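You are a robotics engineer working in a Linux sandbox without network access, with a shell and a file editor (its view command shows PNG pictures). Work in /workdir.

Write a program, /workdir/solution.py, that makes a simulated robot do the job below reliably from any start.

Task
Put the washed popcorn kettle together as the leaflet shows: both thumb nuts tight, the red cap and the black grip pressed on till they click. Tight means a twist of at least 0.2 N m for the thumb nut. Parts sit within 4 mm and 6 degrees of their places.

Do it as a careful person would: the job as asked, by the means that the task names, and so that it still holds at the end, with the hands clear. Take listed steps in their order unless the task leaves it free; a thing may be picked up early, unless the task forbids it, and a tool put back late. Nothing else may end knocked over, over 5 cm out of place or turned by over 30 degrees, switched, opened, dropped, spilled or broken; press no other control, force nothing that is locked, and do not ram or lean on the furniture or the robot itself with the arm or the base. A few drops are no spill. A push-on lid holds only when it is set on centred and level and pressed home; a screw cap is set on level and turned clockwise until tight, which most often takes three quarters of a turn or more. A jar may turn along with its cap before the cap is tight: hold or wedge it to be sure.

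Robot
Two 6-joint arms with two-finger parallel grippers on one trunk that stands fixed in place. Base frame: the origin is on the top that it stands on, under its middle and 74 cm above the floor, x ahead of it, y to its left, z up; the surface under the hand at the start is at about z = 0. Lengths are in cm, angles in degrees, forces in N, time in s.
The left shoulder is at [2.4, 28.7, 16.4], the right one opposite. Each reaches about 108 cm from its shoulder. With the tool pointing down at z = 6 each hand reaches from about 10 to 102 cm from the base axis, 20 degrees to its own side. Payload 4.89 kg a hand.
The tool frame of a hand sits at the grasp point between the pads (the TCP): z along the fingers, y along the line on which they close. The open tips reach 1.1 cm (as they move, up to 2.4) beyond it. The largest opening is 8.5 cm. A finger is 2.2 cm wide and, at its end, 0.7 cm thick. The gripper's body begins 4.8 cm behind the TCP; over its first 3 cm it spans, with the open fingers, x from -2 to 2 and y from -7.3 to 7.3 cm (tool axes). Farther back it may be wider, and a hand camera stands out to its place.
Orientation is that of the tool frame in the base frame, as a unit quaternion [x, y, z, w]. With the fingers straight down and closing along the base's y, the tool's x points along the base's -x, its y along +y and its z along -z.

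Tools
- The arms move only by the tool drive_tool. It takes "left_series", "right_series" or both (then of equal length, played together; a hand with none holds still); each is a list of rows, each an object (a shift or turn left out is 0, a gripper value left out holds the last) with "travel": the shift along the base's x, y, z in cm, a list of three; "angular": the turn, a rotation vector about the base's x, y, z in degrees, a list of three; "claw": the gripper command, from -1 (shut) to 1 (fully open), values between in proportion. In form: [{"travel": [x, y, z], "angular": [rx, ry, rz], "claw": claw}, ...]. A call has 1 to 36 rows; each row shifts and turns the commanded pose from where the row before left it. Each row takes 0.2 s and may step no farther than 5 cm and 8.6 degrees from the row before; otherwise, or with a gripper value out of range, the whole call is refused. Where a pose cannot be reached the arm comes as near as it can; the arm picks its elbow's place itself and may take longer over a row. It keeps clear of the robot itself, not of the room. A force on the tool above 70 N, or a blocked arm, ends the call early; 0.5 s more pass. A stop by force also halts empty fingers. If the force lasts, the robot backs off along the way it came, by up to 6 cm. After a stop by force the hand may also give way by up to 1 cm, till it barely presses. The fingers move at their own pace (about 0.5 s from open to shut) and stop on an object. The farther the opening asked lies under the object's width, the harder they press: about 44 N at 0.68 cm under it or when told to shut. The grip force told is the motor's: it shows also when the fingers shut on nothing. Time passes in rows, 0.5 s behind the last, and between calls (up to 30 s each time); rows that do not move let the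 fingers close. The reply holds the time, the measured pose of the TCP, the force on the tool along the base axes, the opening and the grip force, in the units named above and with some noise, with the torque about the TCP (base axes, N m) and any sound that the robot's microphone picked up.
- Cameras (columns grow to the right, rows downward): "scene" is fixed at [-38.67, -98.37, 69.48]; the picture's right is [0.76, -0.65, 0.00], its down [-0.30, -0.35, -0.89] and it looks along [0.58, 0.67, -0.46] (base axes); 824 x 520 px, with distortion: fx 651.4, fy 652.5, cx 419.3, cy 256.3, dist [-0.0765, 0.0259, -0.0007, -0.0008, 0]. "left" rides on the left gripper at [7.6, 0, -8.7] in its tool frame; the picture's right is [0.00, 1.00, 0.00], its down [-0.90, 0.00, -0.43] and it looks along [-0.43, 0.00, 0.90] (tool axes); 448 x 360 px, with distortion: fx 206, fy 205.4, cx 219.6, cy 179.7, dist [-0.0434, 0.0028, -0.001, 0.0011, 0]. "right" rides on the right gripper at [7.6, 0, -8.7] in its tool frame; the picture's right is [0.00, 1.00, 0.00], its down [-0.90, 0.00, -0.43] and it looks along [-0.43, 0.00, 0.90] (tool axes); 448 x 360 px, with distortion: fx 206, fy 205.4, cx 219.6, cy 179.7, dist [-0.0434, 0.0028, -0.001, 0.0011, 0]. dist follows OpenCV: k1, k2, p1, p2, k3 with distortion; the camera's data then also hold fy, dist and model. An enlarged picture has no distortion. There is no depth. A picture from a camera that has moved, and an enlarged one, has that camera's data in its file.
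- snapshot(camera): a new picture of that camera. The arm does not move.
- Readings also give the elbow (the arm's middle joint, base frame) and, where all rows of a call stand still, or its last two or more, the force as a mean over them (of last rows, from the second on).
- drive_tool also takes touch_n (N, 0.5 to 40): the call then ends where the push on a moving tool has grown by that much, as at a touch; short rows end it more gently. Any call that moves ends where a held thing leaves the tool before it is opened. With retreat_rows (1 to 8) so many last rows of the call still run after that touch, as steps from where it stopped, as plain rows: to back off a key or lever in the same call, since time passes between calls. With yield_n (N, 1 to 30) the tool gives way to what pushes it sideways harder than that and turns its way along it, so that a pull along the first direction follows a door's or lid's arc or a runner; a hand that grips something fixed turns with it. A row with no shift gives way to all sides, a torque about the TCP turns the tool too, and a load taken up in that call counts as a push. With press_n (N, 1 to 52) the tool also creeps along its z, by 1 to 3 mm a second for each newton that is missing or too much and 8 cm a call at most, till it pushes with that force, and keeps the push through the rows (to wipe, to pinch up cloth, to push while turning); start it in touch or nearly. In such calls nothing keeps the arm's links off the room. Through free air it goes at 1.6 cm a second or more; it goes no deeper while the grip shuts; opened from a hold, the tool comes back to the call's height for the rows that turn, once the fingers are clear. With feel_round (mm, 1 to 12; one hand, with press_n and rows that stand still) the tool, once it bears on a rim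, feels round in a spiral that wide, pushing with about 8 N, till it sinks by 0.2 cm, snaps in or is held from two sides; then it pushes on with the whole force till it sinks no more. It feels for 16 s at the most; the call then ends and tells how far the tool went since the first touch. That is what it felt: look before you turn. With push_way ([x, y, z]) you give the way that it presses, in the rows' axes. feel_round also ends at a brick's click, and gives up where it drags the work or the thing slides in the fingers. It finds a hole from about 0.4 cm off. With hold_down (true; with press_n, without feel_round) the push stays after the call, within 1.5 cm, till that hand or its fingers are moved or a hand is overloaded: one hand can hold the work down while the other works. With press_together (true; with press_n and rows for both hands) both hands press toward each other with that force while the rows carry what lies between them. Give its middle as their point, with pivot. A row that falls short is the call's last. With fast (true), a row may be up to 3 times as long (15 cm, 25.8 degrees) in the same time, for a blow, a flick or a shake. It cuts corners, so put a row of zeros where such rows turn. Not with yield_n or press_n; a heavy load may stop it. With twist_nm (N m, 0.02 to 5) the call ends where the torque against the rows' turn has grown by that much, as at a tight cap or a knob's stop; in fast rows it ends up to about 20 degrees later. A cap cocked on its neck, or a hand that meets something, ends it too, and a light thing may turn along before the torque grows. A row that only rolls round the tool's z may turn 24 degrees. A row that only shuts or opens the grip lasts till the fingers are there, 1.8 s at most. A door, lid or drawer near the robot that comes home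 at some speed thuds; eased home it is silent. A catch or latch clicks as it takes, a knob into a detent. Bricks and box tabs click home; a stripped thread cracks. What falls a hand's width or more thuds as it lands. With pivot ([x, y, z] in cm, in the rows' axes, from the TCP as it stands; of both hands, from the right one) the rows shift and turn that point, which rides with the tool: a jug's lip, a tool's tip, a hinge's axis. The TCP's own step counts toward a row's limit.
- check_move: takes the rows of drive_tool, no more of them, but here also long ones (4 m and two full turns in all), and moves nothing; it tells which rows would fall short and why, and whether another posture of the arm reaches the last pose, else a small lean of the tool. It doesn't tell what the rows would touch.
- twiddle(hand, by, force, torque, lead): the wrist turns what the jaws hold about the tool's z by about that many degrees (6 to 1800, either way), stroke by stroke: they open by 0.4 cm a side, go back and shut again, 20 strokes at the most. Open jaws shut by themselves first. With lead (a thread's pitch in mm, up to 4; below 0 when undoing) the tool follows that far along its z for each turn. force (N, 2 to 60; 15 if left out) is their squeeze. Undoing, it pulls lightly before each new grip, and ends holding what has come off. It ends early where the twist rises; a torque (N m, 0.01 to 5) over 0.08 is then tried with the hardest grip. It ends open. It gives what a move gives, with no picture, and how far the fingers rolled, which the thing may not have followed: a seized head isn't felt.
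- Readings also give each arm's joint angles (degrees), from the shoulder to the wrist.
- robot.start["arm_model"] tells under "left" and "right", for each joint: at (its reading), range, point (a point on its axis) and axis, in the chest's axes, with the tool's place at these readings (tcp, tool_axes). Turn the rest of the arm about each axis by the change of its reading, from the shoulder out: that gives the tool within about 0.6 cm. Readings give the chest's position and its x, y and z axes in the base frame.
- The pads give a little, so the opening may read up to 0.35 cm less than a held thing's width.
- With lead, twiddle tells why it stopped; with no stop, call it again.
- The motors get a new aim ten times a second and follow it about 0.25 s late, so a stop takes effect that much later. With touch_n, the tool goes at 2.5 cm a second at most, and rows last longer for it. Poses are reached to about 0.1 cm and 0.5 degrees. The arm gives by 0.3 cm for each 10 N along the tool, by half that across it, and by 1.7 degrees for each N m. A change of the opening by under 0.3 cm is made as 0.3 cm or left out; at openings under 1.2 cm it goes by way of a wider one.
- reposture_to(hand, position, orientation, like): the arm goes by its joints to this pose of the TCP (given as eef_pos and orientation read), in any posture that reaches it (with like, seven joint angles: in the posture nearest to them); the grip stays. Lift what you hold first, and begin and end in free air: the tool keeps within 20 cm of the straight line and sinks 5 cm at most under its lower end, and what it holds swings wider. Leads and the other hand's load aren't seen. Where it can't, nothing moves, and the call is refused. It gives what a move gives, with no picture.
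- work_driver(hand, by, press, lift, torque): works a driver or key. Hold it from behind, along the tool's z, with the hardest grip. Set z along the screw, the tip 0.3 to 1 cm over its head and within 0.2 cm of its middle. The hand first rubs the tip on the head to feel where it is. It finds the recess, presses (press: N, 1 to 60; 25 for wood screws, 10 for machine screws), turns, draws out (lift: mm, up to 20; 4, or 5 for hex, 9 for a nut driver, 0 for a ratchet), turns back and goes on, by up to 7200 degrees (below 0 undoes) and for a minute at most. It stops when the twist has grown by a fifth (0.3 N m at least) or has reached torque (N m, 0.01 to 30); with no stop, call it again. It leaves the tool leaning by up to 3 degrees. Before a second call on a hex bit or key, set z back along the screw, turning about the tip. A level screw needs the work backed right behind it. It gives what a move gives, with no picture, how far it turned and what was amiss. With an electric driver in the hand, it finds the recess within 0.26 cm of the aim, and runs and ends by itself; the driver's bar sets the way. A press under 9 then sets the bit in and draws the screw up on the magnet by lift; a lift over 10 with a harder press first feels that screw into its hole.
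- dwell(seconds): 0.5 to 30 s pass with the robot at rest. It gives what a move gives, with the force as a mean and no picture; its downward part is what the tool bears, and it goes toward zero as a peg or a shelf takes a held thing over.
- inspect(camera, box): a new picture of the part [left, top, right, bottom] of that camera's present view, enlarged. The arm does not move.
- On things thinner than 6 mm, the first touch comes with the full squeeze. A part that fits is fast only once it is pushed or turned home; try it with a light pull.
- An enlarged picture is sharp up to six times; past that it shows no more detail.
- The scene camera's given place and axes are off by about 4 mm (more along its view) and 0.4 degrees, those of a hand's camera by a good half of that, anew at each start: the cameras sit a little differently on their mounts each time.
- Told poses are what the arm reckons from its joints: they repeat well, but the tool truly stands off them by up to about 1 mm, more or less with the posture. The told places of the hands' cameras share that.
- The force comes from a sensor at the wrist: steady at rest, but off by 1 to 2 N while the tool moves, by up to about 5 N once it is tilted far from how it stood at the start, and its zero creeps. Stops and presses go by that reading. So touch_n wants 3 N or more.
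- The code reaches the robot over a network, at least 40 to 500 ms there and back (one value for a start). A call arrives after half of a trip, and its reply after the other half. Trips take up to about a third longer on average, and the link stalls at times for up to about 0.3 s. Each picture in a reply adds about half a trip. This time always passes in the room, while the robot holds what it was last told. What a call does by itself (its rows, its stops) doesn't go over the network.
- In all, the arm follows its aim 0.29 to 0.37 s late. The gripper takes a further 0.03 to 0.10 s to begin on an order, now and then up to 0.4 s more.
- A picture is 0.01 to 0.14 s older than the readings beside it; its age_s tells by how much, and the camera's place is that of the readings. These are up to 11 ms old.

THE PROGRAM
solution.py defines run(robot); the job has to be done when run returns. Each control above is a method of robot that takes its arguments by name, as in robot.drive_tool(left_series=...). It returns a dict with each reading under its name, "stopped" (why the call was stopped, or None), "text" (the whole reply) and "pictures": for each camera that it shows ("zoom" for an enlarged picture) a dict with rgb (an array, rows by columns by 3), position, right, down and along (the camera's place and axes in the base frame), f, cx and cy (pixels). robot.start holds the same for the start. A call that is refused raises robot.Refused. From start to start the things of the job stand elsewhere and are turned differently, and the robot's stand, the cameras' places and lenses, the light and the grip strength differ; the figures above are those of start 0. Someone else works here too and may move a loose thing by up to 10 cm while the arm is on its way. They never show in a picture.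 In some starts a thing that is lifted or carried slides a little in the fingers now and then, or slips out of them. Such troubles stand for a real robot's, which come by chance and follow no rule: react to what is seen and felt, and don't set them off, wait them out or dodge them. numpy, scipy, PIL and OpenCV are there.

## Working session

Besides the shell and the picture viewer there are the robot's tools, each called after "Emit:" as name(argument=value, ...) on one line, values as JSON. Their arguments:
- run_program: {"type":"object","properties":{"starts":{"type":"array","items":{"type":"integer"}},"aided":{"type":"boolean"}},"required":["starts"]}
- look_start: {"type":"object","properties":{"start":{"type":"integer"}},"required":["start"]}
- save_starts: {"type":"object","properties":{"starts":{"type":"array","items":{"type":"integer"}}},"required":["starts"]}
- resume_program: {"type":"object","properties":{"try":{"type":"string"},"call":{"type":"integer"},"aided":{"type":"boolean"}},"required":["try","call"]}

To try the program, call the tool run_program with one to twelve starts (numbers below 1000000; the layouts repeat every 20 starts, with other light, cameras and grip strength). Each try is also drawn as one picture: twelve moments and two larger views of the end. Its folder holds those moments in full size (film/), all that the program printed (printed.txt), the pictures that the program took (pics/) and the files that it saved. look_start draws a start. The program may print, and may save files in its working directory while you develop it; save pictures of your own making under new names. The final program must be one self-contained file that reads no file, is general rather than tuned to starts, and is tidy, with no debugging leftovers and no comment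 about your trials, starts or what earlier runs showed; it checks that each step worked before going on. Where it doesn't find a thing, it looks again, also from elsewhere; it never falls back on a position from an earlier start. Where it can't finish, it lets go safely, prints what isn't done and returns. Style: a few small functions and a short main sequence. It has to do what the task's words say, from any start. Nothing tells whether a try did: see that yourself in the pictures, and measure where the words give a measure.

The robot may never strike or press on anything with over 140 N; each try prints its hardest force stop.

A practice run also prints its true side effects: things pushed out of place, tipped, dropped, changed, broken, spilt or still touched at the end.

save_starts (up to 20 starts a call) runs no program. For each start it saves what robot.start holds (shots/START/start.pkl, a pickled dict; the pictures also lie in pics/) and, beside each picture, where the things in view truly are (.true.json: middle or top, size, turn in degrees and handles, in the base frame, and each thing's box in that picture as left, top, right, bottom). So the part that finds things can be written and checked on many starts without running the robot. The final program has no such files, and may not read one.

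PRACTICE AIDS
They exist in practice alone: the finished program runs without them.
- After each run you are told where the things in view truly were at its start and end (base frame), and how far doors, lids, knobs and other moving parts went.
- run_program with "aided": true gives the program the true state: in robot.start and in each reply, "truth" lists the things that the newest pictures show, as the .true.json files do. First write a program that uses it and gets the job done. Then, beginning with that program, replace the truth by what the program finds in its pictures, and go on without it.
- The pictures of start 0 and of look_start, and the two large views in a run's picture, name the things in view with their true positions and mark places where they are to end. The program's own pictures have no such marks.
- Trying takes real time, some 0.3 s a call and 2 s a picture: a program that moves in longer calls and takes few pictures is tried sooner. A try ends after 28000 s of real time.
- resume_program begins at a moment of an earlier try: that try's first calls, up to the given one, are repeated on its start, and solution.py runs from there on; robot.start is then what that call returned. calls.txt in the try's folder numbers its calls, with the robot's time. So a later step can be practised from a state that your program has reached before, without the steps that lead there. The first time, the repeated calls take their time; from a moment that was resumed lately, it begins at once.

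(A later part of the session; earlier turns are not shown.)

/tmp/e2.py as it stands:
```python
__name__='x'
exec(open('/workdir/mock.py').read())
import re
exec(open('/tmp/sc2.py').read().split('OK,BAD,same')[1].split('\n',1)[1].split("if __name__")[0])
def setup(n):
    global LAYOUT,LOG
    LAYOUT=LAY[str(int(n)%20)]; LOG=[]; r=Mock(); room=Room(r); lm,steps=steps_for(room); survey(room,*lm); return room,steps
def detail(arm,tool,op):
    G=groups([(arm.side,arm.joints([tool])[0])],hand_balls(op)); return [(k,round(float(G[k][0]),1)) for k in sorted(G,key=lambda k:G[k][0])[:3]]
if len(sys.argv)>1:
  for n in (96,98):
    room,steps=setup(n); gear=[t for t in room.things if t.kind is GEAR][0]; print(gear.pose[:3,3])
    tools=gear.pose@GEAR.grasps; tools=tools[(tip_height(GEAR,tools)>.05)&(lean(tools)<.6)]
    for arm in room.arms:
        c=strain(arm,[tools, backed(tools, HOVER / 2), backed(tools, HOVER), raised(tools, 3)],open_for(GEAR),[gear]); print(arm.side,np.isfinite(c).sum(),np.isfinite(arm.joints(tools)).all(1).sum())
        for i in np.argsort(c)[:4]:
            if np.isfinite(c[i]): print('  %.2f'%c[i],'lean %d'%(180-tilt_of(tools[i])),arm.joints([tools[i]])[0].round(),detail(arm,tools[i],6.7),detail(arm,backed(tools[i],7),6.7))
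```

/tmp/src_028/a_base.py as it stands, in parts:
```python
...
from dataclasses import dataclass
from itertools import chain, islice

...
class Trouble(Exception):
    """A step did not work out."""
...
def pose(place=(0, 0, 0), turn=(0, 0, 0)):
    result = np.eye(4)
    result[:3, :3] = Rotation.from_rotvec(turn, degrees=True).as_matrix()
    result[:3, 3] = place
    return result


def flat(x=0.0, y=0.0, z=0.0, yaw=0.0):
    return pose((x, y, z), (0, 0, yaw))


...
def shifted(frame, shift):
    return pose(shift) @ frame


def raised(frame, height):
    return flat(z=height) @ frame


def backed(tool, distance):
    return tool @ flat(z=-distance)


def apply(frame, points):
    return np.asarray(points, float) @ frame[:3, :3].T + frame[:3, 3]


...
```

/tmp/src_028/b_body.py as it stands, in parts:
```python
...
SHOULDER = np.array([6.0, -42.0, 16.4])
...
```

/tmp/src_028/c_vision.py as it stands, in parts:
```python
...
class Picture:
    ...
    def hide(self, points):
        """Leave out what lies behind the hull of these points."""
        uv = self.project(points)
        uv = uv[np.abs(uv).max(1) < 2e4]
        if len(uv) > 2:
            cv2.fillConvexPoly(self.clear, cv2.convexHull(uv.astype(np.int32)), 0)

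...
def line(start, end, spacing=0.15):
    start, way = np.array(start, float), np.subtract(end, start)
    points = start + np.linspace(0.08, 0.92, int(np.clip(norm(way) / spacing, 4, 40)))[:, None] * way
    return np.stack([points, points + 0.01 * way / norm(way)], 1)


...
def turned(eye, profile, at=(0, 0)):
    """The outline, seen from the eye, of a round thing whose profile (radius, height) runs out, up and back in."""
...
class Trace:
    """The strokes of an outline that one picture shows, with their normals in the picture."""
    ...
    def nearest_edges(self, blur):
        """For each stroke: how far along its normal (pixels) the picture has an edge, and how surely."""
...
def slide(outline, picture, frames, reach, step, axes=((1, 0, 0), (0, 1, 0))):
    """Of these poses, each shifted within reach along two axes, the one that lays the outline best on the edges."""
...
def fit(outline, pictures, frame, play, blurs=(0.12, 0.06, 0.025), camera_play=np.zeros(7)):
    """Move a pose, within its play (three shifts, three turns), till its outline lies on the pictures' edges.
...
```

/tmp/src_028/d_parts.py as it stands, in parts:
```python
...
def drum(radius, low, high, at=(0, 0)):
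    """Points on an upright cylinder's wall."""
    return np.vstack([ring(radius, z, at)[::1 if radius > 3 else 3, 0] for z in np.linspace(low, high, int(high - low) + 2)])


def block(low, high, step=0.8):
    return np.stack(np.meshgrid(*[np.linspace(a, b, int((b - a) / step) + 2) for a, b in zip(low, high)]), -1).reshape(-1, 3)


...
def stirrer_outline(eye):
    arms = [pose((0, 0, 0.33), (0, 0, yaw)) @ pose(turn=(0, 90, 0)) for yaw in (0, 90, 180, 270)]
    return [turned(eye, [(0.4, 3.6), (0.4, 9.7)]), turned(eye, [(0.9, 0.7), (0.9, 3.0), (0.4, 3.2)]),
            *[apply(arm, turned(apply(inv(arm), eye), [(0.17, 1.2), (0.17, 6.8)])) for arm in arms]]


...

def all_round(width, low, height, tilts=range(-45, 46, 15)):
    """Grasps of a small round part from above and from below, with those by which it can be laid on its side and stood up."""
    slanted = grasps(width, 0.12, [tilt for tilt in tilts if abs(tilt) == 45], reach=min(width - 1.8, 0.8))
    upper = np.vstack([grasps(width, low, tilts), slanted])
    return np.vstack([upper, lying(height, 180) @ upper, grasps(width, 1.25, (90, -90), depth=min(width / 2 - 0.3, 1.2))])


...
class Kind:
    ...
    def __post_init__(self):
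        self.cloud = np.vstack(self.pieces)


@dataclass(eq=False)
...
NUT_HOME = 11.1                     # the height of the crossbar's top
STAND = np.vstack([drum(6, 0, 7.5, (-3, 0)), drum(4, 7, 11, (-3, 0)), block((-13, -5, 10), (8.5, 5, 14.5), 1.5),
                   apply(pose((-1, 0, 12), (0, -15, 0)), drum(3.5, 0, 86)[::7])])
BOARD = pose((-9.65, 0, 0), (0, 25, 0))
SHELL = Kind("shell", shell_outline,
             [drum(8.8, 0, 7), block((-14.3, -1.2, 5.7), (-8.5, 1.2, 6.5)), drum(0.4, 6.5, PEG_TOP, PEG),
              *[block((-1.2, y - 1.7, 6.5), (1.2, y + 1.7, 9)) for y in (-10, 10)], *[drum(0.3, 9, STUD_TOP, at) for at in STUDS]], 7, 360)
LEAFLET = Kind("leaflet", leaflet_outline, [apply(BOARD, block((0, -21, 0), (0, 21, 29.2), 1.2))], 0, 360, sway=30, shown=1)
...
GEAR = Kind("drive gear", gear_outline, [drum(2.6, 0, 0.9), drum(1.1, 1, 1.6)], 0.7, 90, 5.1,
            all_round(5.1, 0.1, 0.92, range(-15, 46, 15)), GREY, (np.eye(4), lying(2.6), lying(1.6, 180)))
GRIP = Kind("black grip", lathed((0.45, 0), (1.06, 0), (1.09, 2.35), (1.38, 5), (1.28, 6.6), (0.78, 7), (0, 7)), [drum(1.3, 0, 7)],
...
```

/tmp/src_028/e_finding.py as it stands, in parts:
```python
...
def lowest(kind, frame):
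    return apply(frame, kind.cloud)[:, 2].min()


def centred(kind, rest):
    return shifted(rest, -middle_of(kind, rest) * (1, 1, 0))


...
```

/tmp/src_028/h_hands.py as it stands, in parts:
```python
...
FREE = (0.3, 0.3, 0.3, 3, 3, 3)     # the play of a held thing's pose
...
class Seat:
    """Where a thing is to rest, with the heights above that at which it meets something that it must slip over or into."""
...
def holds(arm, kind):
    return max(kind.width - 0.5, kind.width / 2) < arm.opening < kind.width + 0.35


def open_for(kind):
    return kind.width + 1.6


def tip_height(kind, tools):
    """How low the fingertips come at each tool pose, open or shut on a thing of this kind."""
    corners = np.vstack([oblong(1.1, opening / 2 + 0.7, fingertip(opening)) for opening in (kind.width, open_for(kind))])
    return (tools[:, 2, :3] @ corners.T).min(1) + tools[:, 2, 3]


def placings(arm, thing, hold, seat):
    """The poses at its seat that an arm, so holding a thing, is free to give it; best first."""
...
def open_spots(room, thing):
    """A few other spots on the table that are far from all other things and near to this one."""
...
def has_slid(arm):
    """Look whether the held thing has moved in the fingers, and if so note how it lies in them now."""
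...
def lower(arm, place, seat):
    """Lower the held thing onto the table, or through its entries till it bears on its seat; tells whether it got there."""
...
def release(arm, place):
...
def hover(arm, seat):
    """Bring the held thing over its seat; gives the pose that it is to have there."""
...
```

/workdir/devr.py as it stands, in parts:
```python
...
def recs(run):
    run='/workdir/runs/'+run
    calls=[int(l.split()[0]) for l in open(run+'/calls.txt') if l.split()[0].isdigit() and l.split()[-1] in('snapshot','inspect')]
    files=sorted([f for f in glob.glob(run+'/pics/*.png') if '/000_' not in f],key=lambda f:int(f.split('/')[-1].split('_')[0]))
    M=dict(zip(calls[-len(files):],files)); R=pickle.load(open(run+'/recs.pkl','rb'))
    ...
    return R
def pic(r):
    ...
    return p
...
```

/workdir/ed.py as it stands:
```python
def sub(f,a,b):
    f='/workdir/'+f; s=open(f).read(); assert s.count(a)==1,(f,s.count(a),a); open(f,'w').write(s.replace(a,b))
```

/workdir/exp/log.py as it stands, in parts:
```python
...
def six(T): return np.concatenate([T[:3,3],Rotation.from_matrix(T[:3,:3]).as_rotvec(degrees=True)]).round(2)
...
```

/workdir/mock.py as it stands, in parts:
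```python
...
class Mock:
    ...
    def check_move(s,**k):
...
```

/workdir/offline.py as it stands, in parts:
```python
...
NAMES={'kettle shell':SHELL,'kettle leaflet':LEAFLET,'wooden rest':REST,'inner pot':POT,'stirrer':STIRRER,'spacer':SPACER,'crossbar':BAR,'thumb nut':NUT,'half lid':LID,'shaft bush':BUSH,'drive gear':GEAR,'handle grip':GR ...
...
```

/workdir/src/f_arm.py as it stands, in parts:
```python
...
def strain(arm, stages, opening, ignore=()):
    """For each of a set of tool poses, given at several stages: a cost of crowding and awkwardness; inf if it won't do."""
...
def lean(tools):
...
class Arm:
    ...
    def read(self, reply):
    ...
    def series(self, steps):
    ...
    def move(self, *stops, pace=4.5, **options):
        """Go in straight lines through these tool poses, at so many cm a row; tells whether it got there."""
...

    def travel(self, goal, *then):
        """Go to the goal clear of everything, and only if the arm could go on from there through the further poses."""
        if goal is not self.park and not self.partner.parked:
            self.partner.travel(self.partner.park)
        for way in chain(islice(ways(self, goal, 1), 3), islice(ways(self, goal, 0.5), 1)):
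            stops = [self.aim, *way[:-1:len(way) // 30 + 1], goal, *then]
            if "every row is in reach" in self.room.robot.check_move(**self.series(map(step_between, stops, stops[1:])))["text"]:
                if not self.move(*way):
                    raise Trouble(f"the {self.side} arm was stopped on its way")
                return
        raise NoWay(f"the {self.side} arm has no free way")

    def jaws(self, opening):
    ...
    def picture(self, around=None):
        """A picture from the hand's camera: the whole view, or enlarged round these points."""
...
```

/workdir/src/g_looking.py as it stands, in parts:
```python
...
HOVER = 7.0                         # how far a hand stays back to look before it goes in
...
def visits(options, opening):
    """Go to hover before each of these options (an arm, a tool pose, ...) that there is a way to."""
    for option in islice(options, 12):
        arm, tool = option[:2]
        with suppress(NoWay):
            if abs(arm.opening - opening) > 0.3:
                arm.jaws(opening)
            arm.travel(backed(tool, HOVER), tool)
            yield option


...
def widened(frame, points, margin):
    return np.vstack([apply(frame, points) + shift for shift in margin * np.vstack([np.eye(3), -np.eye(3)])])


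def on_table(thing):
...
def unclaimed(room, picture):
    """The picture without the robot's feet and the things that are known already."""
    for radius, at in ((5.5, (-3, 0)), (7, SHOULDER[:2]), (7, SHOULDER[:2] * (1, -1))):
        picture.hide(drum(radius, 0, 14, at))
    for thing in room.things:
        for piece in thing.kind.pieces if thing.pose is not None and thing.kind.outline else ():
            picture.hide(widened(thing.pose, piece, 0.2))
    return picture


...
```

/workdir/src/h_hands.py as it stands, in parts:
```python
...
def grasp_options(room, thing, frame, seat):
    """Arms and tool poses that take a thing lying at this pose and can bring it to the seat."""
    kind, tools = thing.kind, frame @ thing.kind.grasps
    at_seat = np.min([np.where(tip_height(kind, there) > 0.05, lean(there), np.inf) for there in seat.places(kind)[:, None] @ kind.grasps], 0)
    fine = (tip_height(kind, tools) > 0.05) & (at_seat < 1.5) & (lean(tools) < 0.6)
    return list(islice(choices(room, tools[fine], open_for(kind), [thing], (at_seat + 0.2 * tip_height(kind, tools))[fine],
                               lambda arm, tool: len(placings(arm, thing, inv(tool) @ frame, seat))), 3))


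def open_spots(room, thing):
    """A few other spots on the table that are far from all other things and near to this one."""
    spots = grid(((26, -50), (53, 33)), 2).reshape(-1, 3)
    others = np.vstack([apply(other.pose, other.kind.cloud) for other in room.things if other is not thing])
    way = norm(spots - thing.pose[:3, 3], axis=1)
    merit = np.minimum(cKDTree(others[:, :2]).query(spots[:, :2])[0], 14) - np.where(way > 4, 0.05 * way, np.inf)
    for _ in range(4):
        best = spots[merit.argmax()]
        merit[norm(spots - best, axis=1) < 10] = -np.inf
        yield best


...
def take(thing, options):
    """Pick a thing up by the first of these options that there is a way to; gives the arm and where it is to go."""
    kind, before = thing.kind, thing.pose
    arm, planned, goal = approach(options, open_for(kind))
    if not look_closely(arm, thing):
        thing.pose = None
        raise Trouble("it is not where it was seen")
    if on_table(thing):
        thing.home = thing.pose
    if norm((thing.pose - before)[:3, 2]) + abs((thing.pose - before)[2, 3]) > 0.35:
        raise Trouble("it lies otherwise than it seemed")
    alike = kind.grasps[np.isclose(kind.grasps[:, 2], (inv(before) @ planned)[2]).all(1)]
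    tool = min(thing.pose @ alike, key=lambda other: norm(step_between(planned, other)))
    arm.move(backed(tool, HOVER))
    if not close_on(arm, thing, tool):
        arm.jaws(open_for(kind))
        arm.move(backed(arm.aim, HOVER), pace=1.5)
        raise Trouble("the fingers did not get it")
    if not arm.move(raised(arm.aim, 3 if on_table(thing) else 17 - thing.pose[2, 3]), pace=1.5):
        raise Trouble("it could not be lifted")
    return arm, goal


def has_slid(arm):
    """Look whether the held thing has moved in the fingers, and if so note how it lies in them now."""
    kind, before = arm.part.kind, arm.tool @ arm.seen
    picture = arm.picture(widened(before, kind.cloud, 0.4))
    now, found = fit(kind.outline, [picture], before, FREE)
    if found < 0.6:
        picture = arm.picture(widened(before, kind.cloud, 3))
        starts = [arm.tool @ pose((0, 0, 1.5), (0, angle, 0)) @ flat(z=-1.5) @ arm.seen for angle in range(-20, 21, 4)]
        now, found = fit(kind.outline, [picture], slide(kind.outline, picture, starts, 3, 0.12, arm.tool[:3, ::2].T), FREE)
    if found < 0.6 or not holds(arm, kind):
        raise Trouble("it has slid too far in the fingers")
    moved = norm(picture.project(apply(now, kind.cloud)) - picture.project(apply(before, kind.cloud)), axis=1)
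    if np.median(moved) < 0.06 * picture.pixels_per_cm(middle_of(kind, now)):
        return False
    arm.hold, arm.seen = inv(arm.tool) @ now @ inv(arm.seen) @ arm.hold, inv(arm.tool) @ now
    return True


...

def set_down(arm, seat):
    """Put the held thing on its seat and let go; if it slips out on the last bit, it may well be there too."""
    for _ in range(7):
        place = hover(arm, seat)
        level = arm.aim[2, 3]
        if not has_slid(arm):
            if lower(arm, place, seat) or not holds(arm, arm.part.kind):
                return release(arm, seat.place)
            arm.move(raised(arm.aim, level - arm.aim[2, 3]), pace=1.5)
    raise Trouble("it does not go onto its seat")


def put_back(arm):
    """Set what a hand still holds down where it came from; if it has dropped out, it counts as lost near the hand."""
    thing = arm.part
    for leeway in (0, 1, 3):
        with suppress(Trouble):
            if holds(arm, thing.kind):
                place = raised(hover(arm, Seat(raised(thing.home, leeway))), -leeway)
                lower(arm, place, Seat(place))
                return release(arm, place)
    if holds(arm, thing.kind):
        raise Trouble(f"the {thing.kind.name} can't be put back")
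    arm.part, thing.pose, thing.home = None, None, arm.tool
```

View /tmp/m.png

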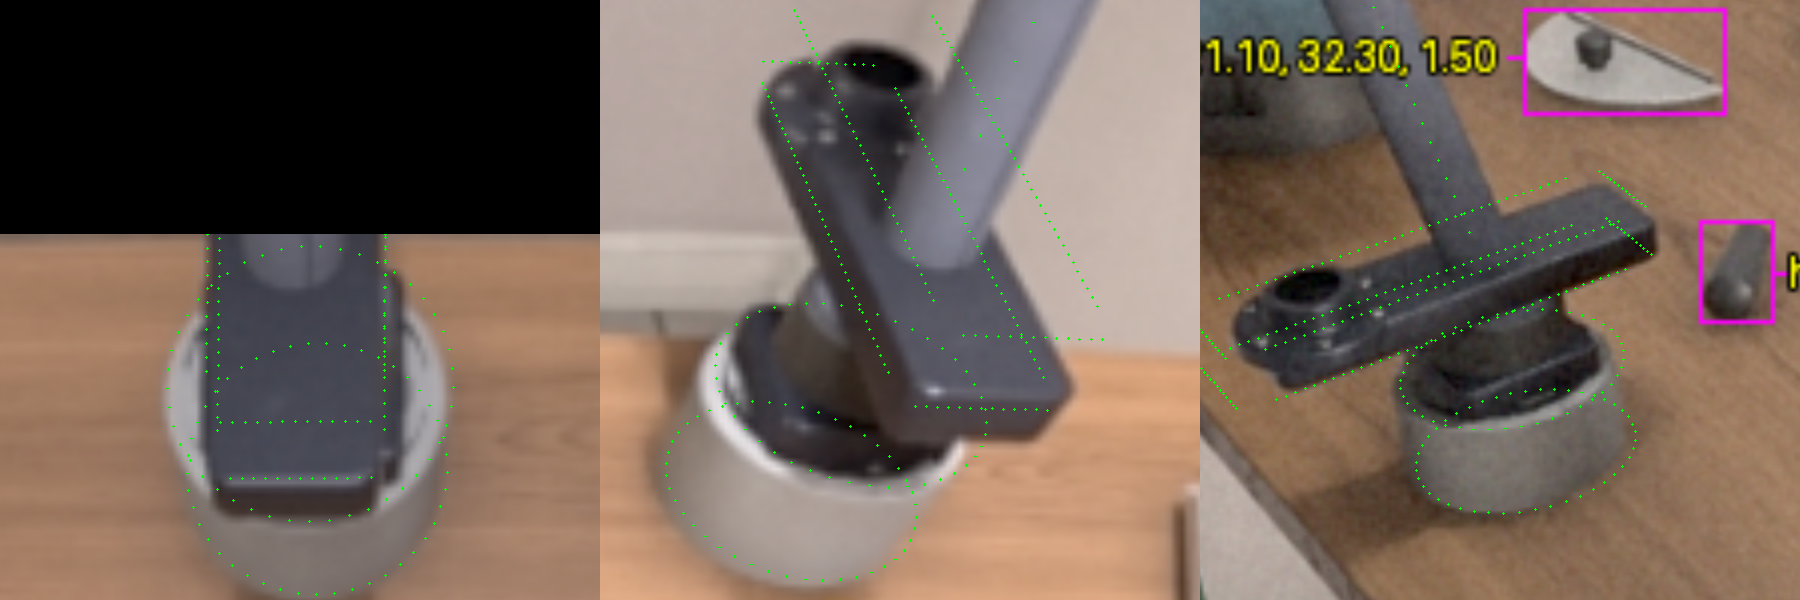

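```bash
cd /workdir && cat > /tmp/ed2.py <<'E'
from ed import sub
sub('src/d_parts.py','''STAND = np.vstack([drum(6, 0, 7.5, (-3, 0)), drum(4, 7, 11, (-3, 0)), block((-13, -5, 10), (8.5, 5, 14.5), 1.5),
                   apply(pose((-1, 0, 12), (0, -15, 0)), drum(3.5, 0, 86)[::7])])
''','''STAND = np.vstack([drum(4.5, 0, 8), block((-12, -2.8, 8.5), (7, 2.8, 10.5)), apply(pose((0, 0, 10), (0, -13, 0)), drum(3.2, 0, 88)[::7])])
''')
sub('src/g_looking.py','''    for radius, at in ((5.5, (-3, 0)), (7, SHOULDER[:2]), (7, SHOULDER[:2] * (1, -1))):
        picture.hide(drum(radius, 0, 14, at))
''','''    for radius, at in ((4.5, (0, 0)), (7, SHOULDER[:2]), (7, SHOULDER[:2] * (1, -1))):
        picture.hide(drum(radius, 0, 12, at))
''')
sub('src/d_parts.py','def all_round(width, low, height, tilts=range(-45, 46, 15)):','def all_round(width, low, height, tilts=range(-45, 61, 15)):')
sub('src/d_parts.py','all_round(5.1, 0.1, 0.92, range(-15, 46, 15))','all_round(5.1, 0.1, 0.92, range(-15, 61, 15))')
sub('src/d_parts.py','''    arms = [pose((0, 0, 0.33), (0, 0, yaw)) @ pose(turn=(0, 90, 0)) for yaw in (0, 90, 180, 270)]
    return [turned(eye, [(0.4, 3.6), (0.4, 9.7)]), turned(eye, [(0.9, 0.7), (0.9, 3.0), (0.4, 3.2)]),
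            *[apply(arm, turned(apply(inv(arm), eye), [(0.17, 1.2), (0.17, 6.8)])) for arm in arms]]
''','''    frames = [pose((0, 0, 0.33), (0, 0, yaw)) @ pose(turn=(0, 90, 0)) for yaw in (0, 90, 180, 270)]
    end = line((0, -0.14, END), (0, 0.14, END), 0.015)
    rods = np.vstack([apply(frame, strokes) for frame in frames for strokes in (turned(apply(inv(frame), eye), [(0.17, 1.2), (0.17, 6.8)]), end)])
    sights = np.linspace(rods[:, 0], eye, 60)
    behind_shaft = ((norm(sights[..., :2], axis=2) < 0.5) & (sights[..., 2] < 12.5)).any(0)
    return [turned(eye, [(0.4, 3.6), (0.4, 9.7)]), turned(eye, [(0.9, 0.7), (0.9, 3.0), (0.4, 3.2)]), rods[~behind_shaft]]
END=7.0
''')
sub('src/f_arm.py','''    def travel(self, goal, *then):''','''    def can_reach(self, *stops):
        rows = self.series(map(step_between, (self.aim,) + stops, stops))
        return "every row is in reach" in self.room.robot.check_move(**rows)["text"]

    def travel(self, goal, *then):''')
sub('src/f_arm.py','''            stops = [self.aim, *way[:-1:len(way) // 30 + 1], goal, *then]
            if "every row is in reach" in self.room.robot.check_move(**self.series(map(step_between, stops, stops[1:])))["text"]:
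''','''            if self.can_reach(*way[:-1:len(way) // 28 + 1], goal, *then):
''')
sub('src/g_looking.py','''    """Go to hover before each of these options (an arm, a tool pose, ...) that there is a way to."""
    for option in islice(options, 12):
        arm, tool = option[:2]
        with suppress(NoWay):
            if abs(arm.opening - opening) > 0.3:
                arm.jaws(opening)
            arm.travel(backed(tool, HOVER), tool)
            yield option
''','''    """Go to hover before each of these options (an arm, a tool pose, ...) that there is a way to; first those with leeway."""
    for leeway, these in zip((0.7, 0), tee(islice(options, 12))):
        for option in these:
            arm, tool = option[:2]
            with suppress(NoWay):
                if abs(arm.opening - opening) > 0.3:
                    arm.jaws(opening)
                arm.travel(backed(tool, HOVER), *[shifted(tool, leeway * way) for way in SIX_WAYS])
                yield option
''')
sub('src/g_looking.py','np.vstack([apply(frame, points) + shift for shift in margin * np.vstack([np.eye(3), -np.eye(3)])])','np.vstack([apply(frame, points) + margin * way for way in SIX_WAYS])')
sub('src/a_base.py','import chain, islice','import chain, islice, product, tee')
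sub('src/a_base.py','STILL = ','SIX_WAYS = np.vstack([np.eye(3), -np.eye(3)])\nSTILL = ')
sub('src/h_hands.py','''lambda arm, tool: len(placings(arm, thing, inv(tool) @ frame, seat))), 3))''','''lambda arm, tool: len(placings(arm, thing, inv(tool) @ frame, seat))), 5))''')
sub('src/h_hands.py','''    if not arm.move(raised(arm.aim, 3 if on_table(thing) else 17 - thing.pose[2, 3]), pace=1.5):
''','''    lifted = raised(arm.aim, 3 if on_table(thing) else 17 - thing.pose[2, 3])
    if not arm.move(lifted if arm.can_reach(lifted) else backed(arm.aim, HOVER), pace=1.5):
''')
sub('src/h_hands.py','''        now, found = fit(kind.outline, [picture], slide(kind.outline, picture, starts, 3, 0.12, arm.tool[:3, ::2].T), FREE)
    if found < 0.6 or''','''        slid = slide(kind.outline, picture, starts, 3, 0.12, arm.tool[:3, ::2].T)
        fits = [fit(kind.outline, [picture], start, FREE) for start in (before, slid)]
        now, found = fits[int(fits[1][1] > fits[0][1] + 0.1)]
    if found < 0.6 or''')
sub('src/h_hands.py','''    """A few other spots on the table that are far from all other things and near to this one."""''','''    """A few other spots on the table that have room for a thing; best if far from all other things and near to this one."""''')
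sub('src/h_hands.py','''    way = norm(spots - thing.pose[:3, 3], axis=1)
    merit = np.minimum(cKDTree(others[:, :2]).query(spots[:, :2])[0], 14) - np.where(way > 4, 0.05 * way, np.inf)
    for _ in range(4):
        best = spots[merit.argmax()]
        merit[norm(spots - best, axis=1) < 10] = -np.inf
        yield best
''','''    way, free = norm(spots - thing.pose[:3, 3], axis=1), cKDTree(others[:, :2]).query(spots[:, :2])[0]
    merit = np.where((way > 4) & (free > thing.kind.size / 2 + 1.5), np.minimum(free, 14) - 0.05 * way, 0)
    for _ in range(4):
        best = merit.argmax()
        if merit[best] > 0:
            yield spots[best]
        merit[norm(spots - spots[best], axis=1) < 10] = 0
''')
sub('src/d_parts.py','''        self.cloud = np.vstack(self.pieces)
''','''        self.cloud = np.vstack(self.pieces)
        self.size = np.ptp(self.cloud, axis=0).max()
''')
sub('src/h_hands.py','''def set_down(arm, seat):
    """Put the held thing on its seat and let go; if it slips out on the last bit, it may well be there too."""
    for _ in range(7):
        place = hover(arm, seat)
        level = arm.aim[2, 3]
        if not has_slid(arm):
            if lower(arm, place, seat) or not holds(arm, arm.part.kind):
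                return release(arm, seat.place)
            arm.move(raised(arm.aim, level - arm.aim[2, 3]), pace=1.5)
    raise Trouble("it does not go onto its seat")
''','''def line_up(arm, seat):
    """Hover over the seat, and again whenever the thing is then seen to lie otherwise in the fingers."""
    for _ in range(5):
        place = hover(arm, seat)
        if not has_slid(arm):
            return place
    raise Trouble("it keeps sliding in the fingers")


def set_down(arm, seat):
    """Put the held thing on its seat and let go; if it slips out on the last bit, it may well be there too."""
    for _ in range(2):
        place, level = line_up(arm, seat), arm.aim[2, 3]
        if lower(arm, place, seat) or not holds(arm, arm.part.kind):
            return release(arm, seat.place)
        arm.move(raised(arm.aim, level - arm.aim[2, 3]), pace=1.5)
    raise Trouble("it does not go onto its seat")
''')
sub('src/h_hands.py','''    """Set what a hand still holds down where it came from; if it has dropped out, it counts as lost near the hand."""
    thing = arm.part
    for leeway in (0, 1, 3):
        with suppress(Trouble):
            if holds(arm, thing.kind):
                place = raised(hover(arm, Seat(raised(thing.home, leeway))), -leeway)
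''','''    """Set what a hand still holds down on the table again; if it has dropped out, it counts as lost near the hand."""
    thing = arm.part
    lying_so = raised(centred(thing.kind, thing.home), -lowest(thing.kind, thing.home))
    spots = [shifted(lying_so, spot) for spot in open_spots(arm.room, thing)]
    for leeway, home in product((0, 1, 3), [thing.home, *spots] if thing.kind.size > 10 else [*spots, thing.home]):
        with suppress(Trouble):
            if holds(arm, thing.kind):
                place = raised(hover(arm, Seat(raised(home, leeway))), -leeway)
''')
E
python3 /tmp/ed2.py && cat > /tmp/e7.py <<'E'
exec(open('/workdir/devr.py').read())
A=[]
for run in sorted(glob.glob('runs/02[78]_start*')):
    try: A+=[r for r in recs(run[5:]) if r['kind']=='stirrer' and r['tag']=='shut']
    except Exception as e: pass
P=[pic(r) for r in A]; print(len(A))
for END in (6.8,6.9,6.95,7.0,7.05,7.1):
    out=[]
    for r,p in zip(A,P):
        t=Trace(p,lambda eye:[s[(np.abs(s[:,0,:2]).max(1)>6.75)] for s in stirrer_outline(eye)],r['frame']); w,s=t.nearest_edges(2.5)
        sgn=np.sign(((t.uv-t.uv.mean(0))*t.normal).sum(1)); out.append(np.median((w*sgn)[s>.3])/t.scale)
    print(END,np.array(out))
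E
python3 /tmp/e7.py
```

```text
12
6.8 [ 0.07 -0.02  0.06  0.05  0.07  0.01  0.05 -0.    0.11  0.06  0.09  0.06]
6.9 [-0.03 -0.12 -0.04 -0.05 -0.03 -0.08 -0.04 -0.08  0.01 -0.04 -0.01 -0.04]
6.95 [-0.07 -0.14 -0.09 -0.08 -0.08 -0.01 -0.08 -0.09 -0.03 -0.09 -0.06 -0.09]
7.0 [-0.1    nan -0.13 -0.11 -0.13   nan -0.11 -0.08 -0.07 -0.13 -0.09 -0.13]
7.05 [-0.13   nan -0.16 -0.13 -0.16   nan -0.12 -0.12 -0.12 -0.16 -0.11 -0.16]
7.1 [ 0.01   nan   nan -0.16 -0.18   nan -0.15 -0.16 -0.14   nan -0.01   nan]
numpy/_core/fromnumeric.py:3860: RuntimeWarning: Mean of empty slice.
  return _methods._mean(a, axis=axis, dtype=dtype,
numpy/_core/_methods.py:144: RuntimeWarning: invalid value encountered in scalar divide
  ret = ret.dtype.type(ret / rcount)
```

```bash
cd /workdir && python3 - <<'E'
from ed import sub
sub('src/d_parts.py','''    end = line((0, -0.14, END), (0, 0.14, END), 0.015)
    rods = np.vstack([apply(frame, strokes) for frame in frames for strokes in (turned(apply(inv(frame), eye), [(0.17, 1.2), (0.17, 6.8)]), end)])
''','''    end = line((0, -0.12, 6.86), (0, 0.12, 6.86), 0.015)
    rods = np.vstack([apply(frame, [*turned(apply(inv(frame), eye), [(0.17, 1.2), (0.17, 6.86)]), *end]) for frame in frames])
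''')
sub('src/d_parts.py','END=7.0\n','')
E
cat > /tmp/e8.py <<'E'
exec(open('/workdir/devr.py').read())
for run in sorted(glob.glob('runs/02[78]_start*')):
    try: A=[r for r in recs(run[5:]) if r['kind']=='stirrer']
    except Exception as e: continue
    S=[r for r in A if r['tag']=='shut']
    if not S: continue
    s=S[0]; p=pic(s); f,a=fit(stirrer_outline,[p],s['start'],(.2,.2,0,0,0,3)); seen,b=fit(stirrer_outline,[p],f,FREE)
    r=[r for r in A if r['tag']=='free' and r['n']>s['n']][0]; p=pic(r); before=r['tool']@inv(s['tool'])@seen
    now,c=fit(stirrer_outline,[p],before,FREE)
    print(run[5:],'shut %.2f (%.2f) free %.2f'%(a,s['found'],b),six(inv(f)@seen),'over pot %.2f (%.2f)'%(c,r['found']),six(inv(before)@now))
    out=[]
    for dz in (-1,-.5,.5,1):
        g,c=fit(stirrer_outline,[p],before@flat(z=dz),FREE); d=(inv(now)@g); out.append('%+.1f: %.2f dz %.2f dxy %.2f'%(dz,c,d[2,3],norm(d[:2,3])))
    print('      ',' | '.join(out))
E
python3 /tmp/e8.py
```

```text
027_start79 shut 0.84 (0.78) free 0.83 [ 0.   -0.01 -0.01 -0.24 -0.23 -0.05] over pot 0.75 (0.81) [ 0.01  0.05 -0.07  0.35  0.1   0.28]
       -1.0: 0.71 dz -0.22 dxy 0.07 | -0.5: 0.77 dz -0.06 dxy 0.01 | +0.5: 0.76 dz 0.31 dxy 0.10 | +1.0: 0.68 dz 0.77 dxy 0.09
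027_start86 shut 0.74 (0.68) free 0.76 [ 0.01  0.01 -0.32 -0.87  1.31  0.06] over pot 0.86 (0.69) [ 0.01 -0.05  0.39  0.4  -0.2   0.9 ]
       -1.0: 0.75 dz -0.66 dxy 0.11 | -0.5: 0.76 dz -0.61 dxy 0.11 | +0.5: 0.88 dz 0.05 dxy 0.00 | +1.0: 0.81 dz 0.48 dxy 0.07
028_start100 shut 0.64 (0.63) free 0.64 [-0.01 -0.01  0.03 -0.48  0.1  -0.07] over pot 0.73 (0.71) [-0.02 -0.    0.11 -0.28  0.35 -0.21]
       -1.0: 0.70 dz -0.58 dxy 0.02 | -0.5: 0.68 dz -0.02 dxy 0.08 | +0.5: 0.69 dz 0.03 dxy 0.02 | +1.0: 0.60 dz 0.55 dxy 0.10
028_start110 shut 0.76 (0.56) free 0.76 [ 0.   -0.   -0.01 -0.13  0.13  0.02] over pot 0.64 (0.46) [ 0.02  0.05 -0.15  0.26  0.41 -0.98]
       -1.0: 0.51 dz -0.51 dxy 0.11 | -0.5: 0.54 dz -0.15 dxy 0.09 | +0.5: 0.63 dz 0.11 dxy 0.03 | +1.0: 0.51 dz 1.02 dxy 0.21
028_start93 shut 0.70 (0.67) free 0.73 [ 0.02  0.01 -0.03  0.23  0.04  0.17] over pot 0.86 (0.90) [ 0.15  0.05  0.03  0.3  -1.21 -0.15]
       -1.0: 0.62 dz -1.29 dxy 0.05 | -0.5: 0.65 dz -0.80 dxy 0.19 | +0.5: 0.86 dz 0.02 dxy 0.00 | +1.0: 0.77 dz 0.94 dxy 0.19
028_start94 shut 0.68 (0.70) free 0.70 [ 0.05  0.   -0.22 -0.16 -0.01 -0.14] over pot 0.88 (0.64) [ 0.13  0.03  0.14  0.95 -0.76  0.19]
       -1.0: 0.70 dz -0.94 dxy 0.18 | -0.5: 0.67 dz -0.75 dxy 0.17 | +0.5: 0.92 dz 0.32 dxy 0.09 | +1.0: 0.80 dz 0.73 dxy 0.17
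028_start95 shut 0.66 (0.59) free 0.66 [ 0.03  0.04 -0.02  0.1  -0.25  0.62] over pot 0.70 (0.70) [-0.16  0.21 -0.04  0.57  1.11 -1.89]
       -1.0: 0.65 dz -0.52 dxy 0.15 | -0.5: 0.67 dz -0.49 dxy 0.15 | +0.5: 0.67 dz 0.37 dxy 0.06 | +1.0: 0.50 dz 0.95 dxy 0.17
028_start96 shut 0.71 (0.70) free 0.73 [-0.   -0.   -0.    0.03  0.27 -0.02] over pot 0.80 (0.86) [ 0.04  0.07 -0.1  -0.09 -0.3   0.15]
       -1.0: 0.73 dz -0.20 dxy 0.03 | -0.5: 0.82 dz -0.07 dxy 0.00 | +0.5: 0.78 dz 0.48 dxy 0.10 | +1.0: 0.68 dz 0.91 dxy 0.06
028_start97 shut 0.65 (0.56) free 0.69 [-0.06  0.01 -0.04 -0.1   0.55  0.55] over pot 0.64 (0.63) [ 0.07  0.01  0.   -0.26 -0.54  0.39]
       -1.0: 0.60 dz -0.70 dxy 0.16 | -0.5: 0.65 dz -0.33 dxy 0.07 | +0.5: 0.66 dz 0.07 dxy 0.02 | +1.0: 0.54 dz 1.09 dxy 0.16
028_start98 shut 0.67 (0.60) free 0.67 [-0.   -0.   -0.02 -0.08  0.24 -0.05] over pot 0.71 (0.75) [-0.02 -0.02 -0.26  0.69 -0.33 -0.68]
       -1.0: 0.70 dz -0.11 dxy 0.01 | -0.5: 0.69 dz -0.07 dxy 0.01 | +0.5: 0.61 dz 0.59 dxy 0.13 | +1.0: 0.58 dz 1.22 dxy 0.06
```

```bash
cd /workdir && cat > /tmp/map.py <<'E'
import sys; A=sys.argv[1:]; sys.argv=sys.argv[:1]
exec(open('/tmp/e2.py').read())
room,steps=setup(100); k=NAMES[A[0]]
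thing=[t for t in room.things if t.kind is k][0]; shell=room.things[0]
room.things=[t for t in room.things if t.kind in (SHELL,LEAFLET) or t is thing]
ys=np.arange(-60,61,3.)
for x in np.arange(-3,28,3.):
    row=''
    for y in ys:
        thing.pose=flat(x,y)@centred(k,k.rests[0]); r=np.ptp(k.cloud,axis=0)[0]/2
        if np.hypot(x,y)<4.5+r or np.hypot(x-6,abs(y)-42)<7.5+r: row+=' #'; continue
        T=thing.pose@k.grasps; T=T[(tip_height(k,T)>.05)&(lean(T)<.6)]
        c=np.array([strain(a,[T, backed(T, HOVER / 2), backed(T, HOVER), raised(T, 2)],open_for(k),[thing])-lean(T) for a in room.arms])
        row+=' X' if not np.isfinite(c).any() else ' '+str(int(min(9,max(0,c.min()*10-1))))
    print('%3d'%x,row,flush=True)
E
(python3 /tmp/map.py 'shaft bush' > /tmp/m1.txt &  python3 /tmp/map.py 'drive gear' > /tmp/m2.txt; wait); cat /tmp/m1.txt; echo; cat /tmp/m2.txt
```

```text
 -3  3 4 4 5 9 9 9 9 6 3 2 2 1 1 1 0 1 1 3 # # # 3 1 1 0 1 1 1 3 3 3 7 9 9 X X X X X X
  0  3 3 4 8 9 # # # 9 5 2 1 0 1 0 0 0 0 4 # # # X 0 0 0 0 1 0 1 2 5 9 # # # X X X X X
  3  3 3 4 9 # # # # # 8 3 1 0 0 0 0 0 0 0 # # # 0 0 0 0 0 0 0 1 3 8 # # # # # X X X X
  6  2 2 4 9 # # # # # 8 2 0 0 0 0 0 0 0 0 0 1 0 0 0 0 0 0 0 0 0 2 8 # # # # # X X X X
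  9  2 2 2 9 # # # # # 6 1 0 0 0 0 0 0 0 0 0 0 0 0 0 0 0 0 0 0 0 1 6 # # # # # X 7 9 X
 12  2 1 1 5 9 # # # 7 2 0 0 0 0 0 0 0 0 0 1 0 0 0 0 0 0 0 0 0 0 0 2 7 # # # X 8 7 5 9
 15  1 1 1 1 3 6 6 5 2 0 0 0 0 0 0 0 0 0 0 1 0 0 0 0 0 0 0 0 0 0 0 0 2 5 6 7 6 2 1 3 4
 18  1 1 0 0 0 0 0 0 0 0 0 0 0 0 0 0 0 0 0 1 1 0 0 0 0 0 0 0 0 0 0 0 0 0 0 0 0 0 1 1 2
 21  1 0 0 0 0 0 0 0 0 0 0 0 0 0 0 0 0 0 0 1 1 0 0 0 0 0 0 0 0 0 0 0 0 0 0 0 0 0 1 1 2
 24  0 0 0 0 0 0 0 0 0 0 0 0 0 0 0 0 0 0 3 X X 1 0 0 0 0 0 0 0 0 0 0 0 0 0 0 0 0 0 1 2
 27  0 0 0 0 0 0 0 0 0 0 0 0 0 0 0 0 0 0 5 7 6 3 0 0 0 0 0 0 0 0 0 0 0 0 0 0 0 0 0 0 1

 -3  4 4 4 6 9 # # # 5 3 2 2 1 1 1 1 1 2 # # # # # 3 1 1 1 1 1 3 3 4 5 # # # X X X X X
  0  3 4 4 6 # # # # # 4 3 1 1 1 1 1 1 1 # # # # # 1 1 1 1 1 1 1 3 4 # # # # # X X X X
  3  3 3 4 # # # # # # # 3 1 1 1 0 0 0 1 # # # # # 1 0 0 0 0 1 1 3 # # # # # # # X X X
  6  3 3 3 # # # # # # # 1 1 1 0 0 0 0 0 0 # # # 0 0 0 0 0 0 1 0 1 # # # # # # # X X X
  9  2 2 3 # # # # # # # 1 0 0 0 0 0 0 0 0 1 1 0 0 0 0 0 0 0 0 0 1 # # # # # # # X X X
 12  2 2 2 3 # # # # # 1 0 0 0 0 0 0 0 0 0 1 1 0 0 0 0 0 0 0 0 0 0 1 # # # # # X 7 9 X
 15  1 1 1 1 2 # # # 0 0 0 0 0 0 0 0 0 0 0 1 1 0 0 0 0 0 0 0 0 0 0 0 0 # # # 7 5 3 6 X
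 18  1 1 1 0 0 0 0 0 0 0 0 0 0 0 0 0 0 0 0 1 1 0 0 0 0 0 0 0 0 0 0 0 0 0 0 0 1 0 2 2 7
 21  1 1 1 0 0 0 0 0 0 0 0 0 0 0 0 0 0 1 1 1 1 1 0 0 0 0 0 0 0 0 0 0 0 0 0 0 0 0 1 2 3
 24  1 0 0 0 0 0 0 0 0 0 0 0 0 0 0 0 0 0 8 7 5 1 0 0 0 0 0 0 0 0 0 0 0 0 0 0 0 0 1 2 3
 27  0 0 0 0 0 0 0 0 0 0 0 0 0 0 0 0 0 1 7 4 6 7 0 0 0 0 0 0 0 0 0 0 0 0 0 0 0 0 0 1 2
```

```bash
cd /workdir && ls && wc -l src/*.py && cat build.py && cat mock.py | head -120
```

```text
build.py
dev.py
devr.py
devs.py
devv.py
ed.py
exp
kin.py
layouts.json
lib0.py
mklay.py
mock.py
mock2.py
mont.py
offline.py
pics
runs
shots
solution.py
src
src_old
start0
sumr.sh
   84 src/a_base.py
   83 src/b_body.py
  201 src/c_vision.py
  177 src/d_parts.py
   88 src/e_finding.py
  217 src/f_arm.py
  158 src/g_looking.py
  239 src/h_hands.py
  144 src/i_steps.py
 1391 total
"""build.py [extra.py ...]: src/*.py (+ dev files) -> solution.py"""
import glob,sys
txt=''.join(open(f).read() for f in sorted(glob.glob('/workdir/src/*.py'))+sys.argv[1:])
open('/workdir/solution.py','w').write(txt); compile(txt,'solution.py','exec')
"dev: kinematic dry run"
exec(open('/workdir/offline.py').read())
class Mock:
    class Refused(Exception): pass
    def __init__(s):
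        s.T={'left':pointing((54,15.3,36.3)),'right':pointing((58.7,-41.8,29.5))}; s.w={'left':8.52,'right':8.52}; s.t=0
        p=pickle.load(open('/workdir/runs/007_start21/survey.pkl','rb'))[0]['pictures']; s.start=dict(s.rep(),pictures=p)
    def rep(s,**k):
        r=dict(stopped=None,text='every row is in reach'); r.update(k)
        for a,T in s.T.items(): r.update({a+'_eef_pos':T[:3,3],a+'_orientation':Rotation.from_matrix(T[:3,:3]).as_quat(),a+'_width':s.w[a]})
        return r
    def check_move(s,**k):
        assert len(list(k.values())[0])<=36; return s.rep()
    def drive_tool(s,**k):
        for a in s.T:
            for row in k.get(a+'_series',[]):
                s.t+=.2
                if 'claw' in row: s.w[a]=4.26*(row['claw']+1)
                else:
                    assert norm(row['travel'])<=5 and norm(row['angular'])<=8.6
                    s.T[a]=stepped(s.T[a],np.array(row['travel']),row['angular'])
        s.t+=.8
        return s.rep(heard='snap' if 'press_n' in k else None)
    def twiddle(s,hand,**k): s.T[hand]=raised(s.T[hand],-.55); return s.rep(stopped='torque asked for')
def look_closely(arm,thing): return True
def has_slid(arm): return False
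def close_on(arm,thing,tool):
    arm.move(tool); arm.jaws(thing.kind.width); arm.part,arm.hold=thing,inv(arm.tool)@thing.pose
    LOG.append('%s:%s%d/%d'%(thing.kind.name.split()[-1][:4],arm.side[0],180-tilt_of(tool),180-tilt_of(inv(arm.hold)))); return True
def lower(arm,place,seat): arm.move(place@inv(arm.hold)); return True
def sink(arm,h): arm.move(raised(arm.aim,h+.6-arm.aim[2,3])); return .6
_travel=Arm.travel
def travel(s,*a):
    t=time.time()
    try: _travel(s,*a)
    except NoWay: LOG.append('NOWAY(%s %s %.0fs)'%(s.side,a[0][:3,3].round(),time.time()-t)); raise
Arm.travel=travel
def find(room,things,views=OVERVIEWS):
    for side,tool in views:
        with suppress(NoWay): next(a for a in room.arms if a.side==side).travel(tool)
def survey(room,shell,leaflet,bar):
    for a in room.arms: a.move(raised(a.aim,max(42-a.aim[2,3],0)))
    for a in room.arms: a.travel(a.park)
    for t in LAYOUT:
        if t['name']=='wooden rest': room.things.append(Thing(REST))
        for th in room.things:
            if th.pose is None and th.kind is NAMES.get(t['name']):
                th.pose=th.home=frame_of(t['name'],t['c'],t['yaw']); break
    room.wall=shell.pose[1,3]+64
    find(room,[])
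    for a in room.arms[::-1]:
        for yaw in (0,90,-90,180):
            with suppress(NoWay): a.travel(pointing((*shell.pose[:2,3],17),yaw))
if __name__=='__main__':
  for n in sys.argv[1:]:
    LAYOUT=LAY[str(int(n)%20)]; LOG=[]; rng=np.random.default_rng(int(n)); t0=time.time(); r=Mock(); run(r)
    print(n,'cpu %.0f robot %.0f'%(time.time()-t0,r.t),' '.join(LOG),flush=True)
```

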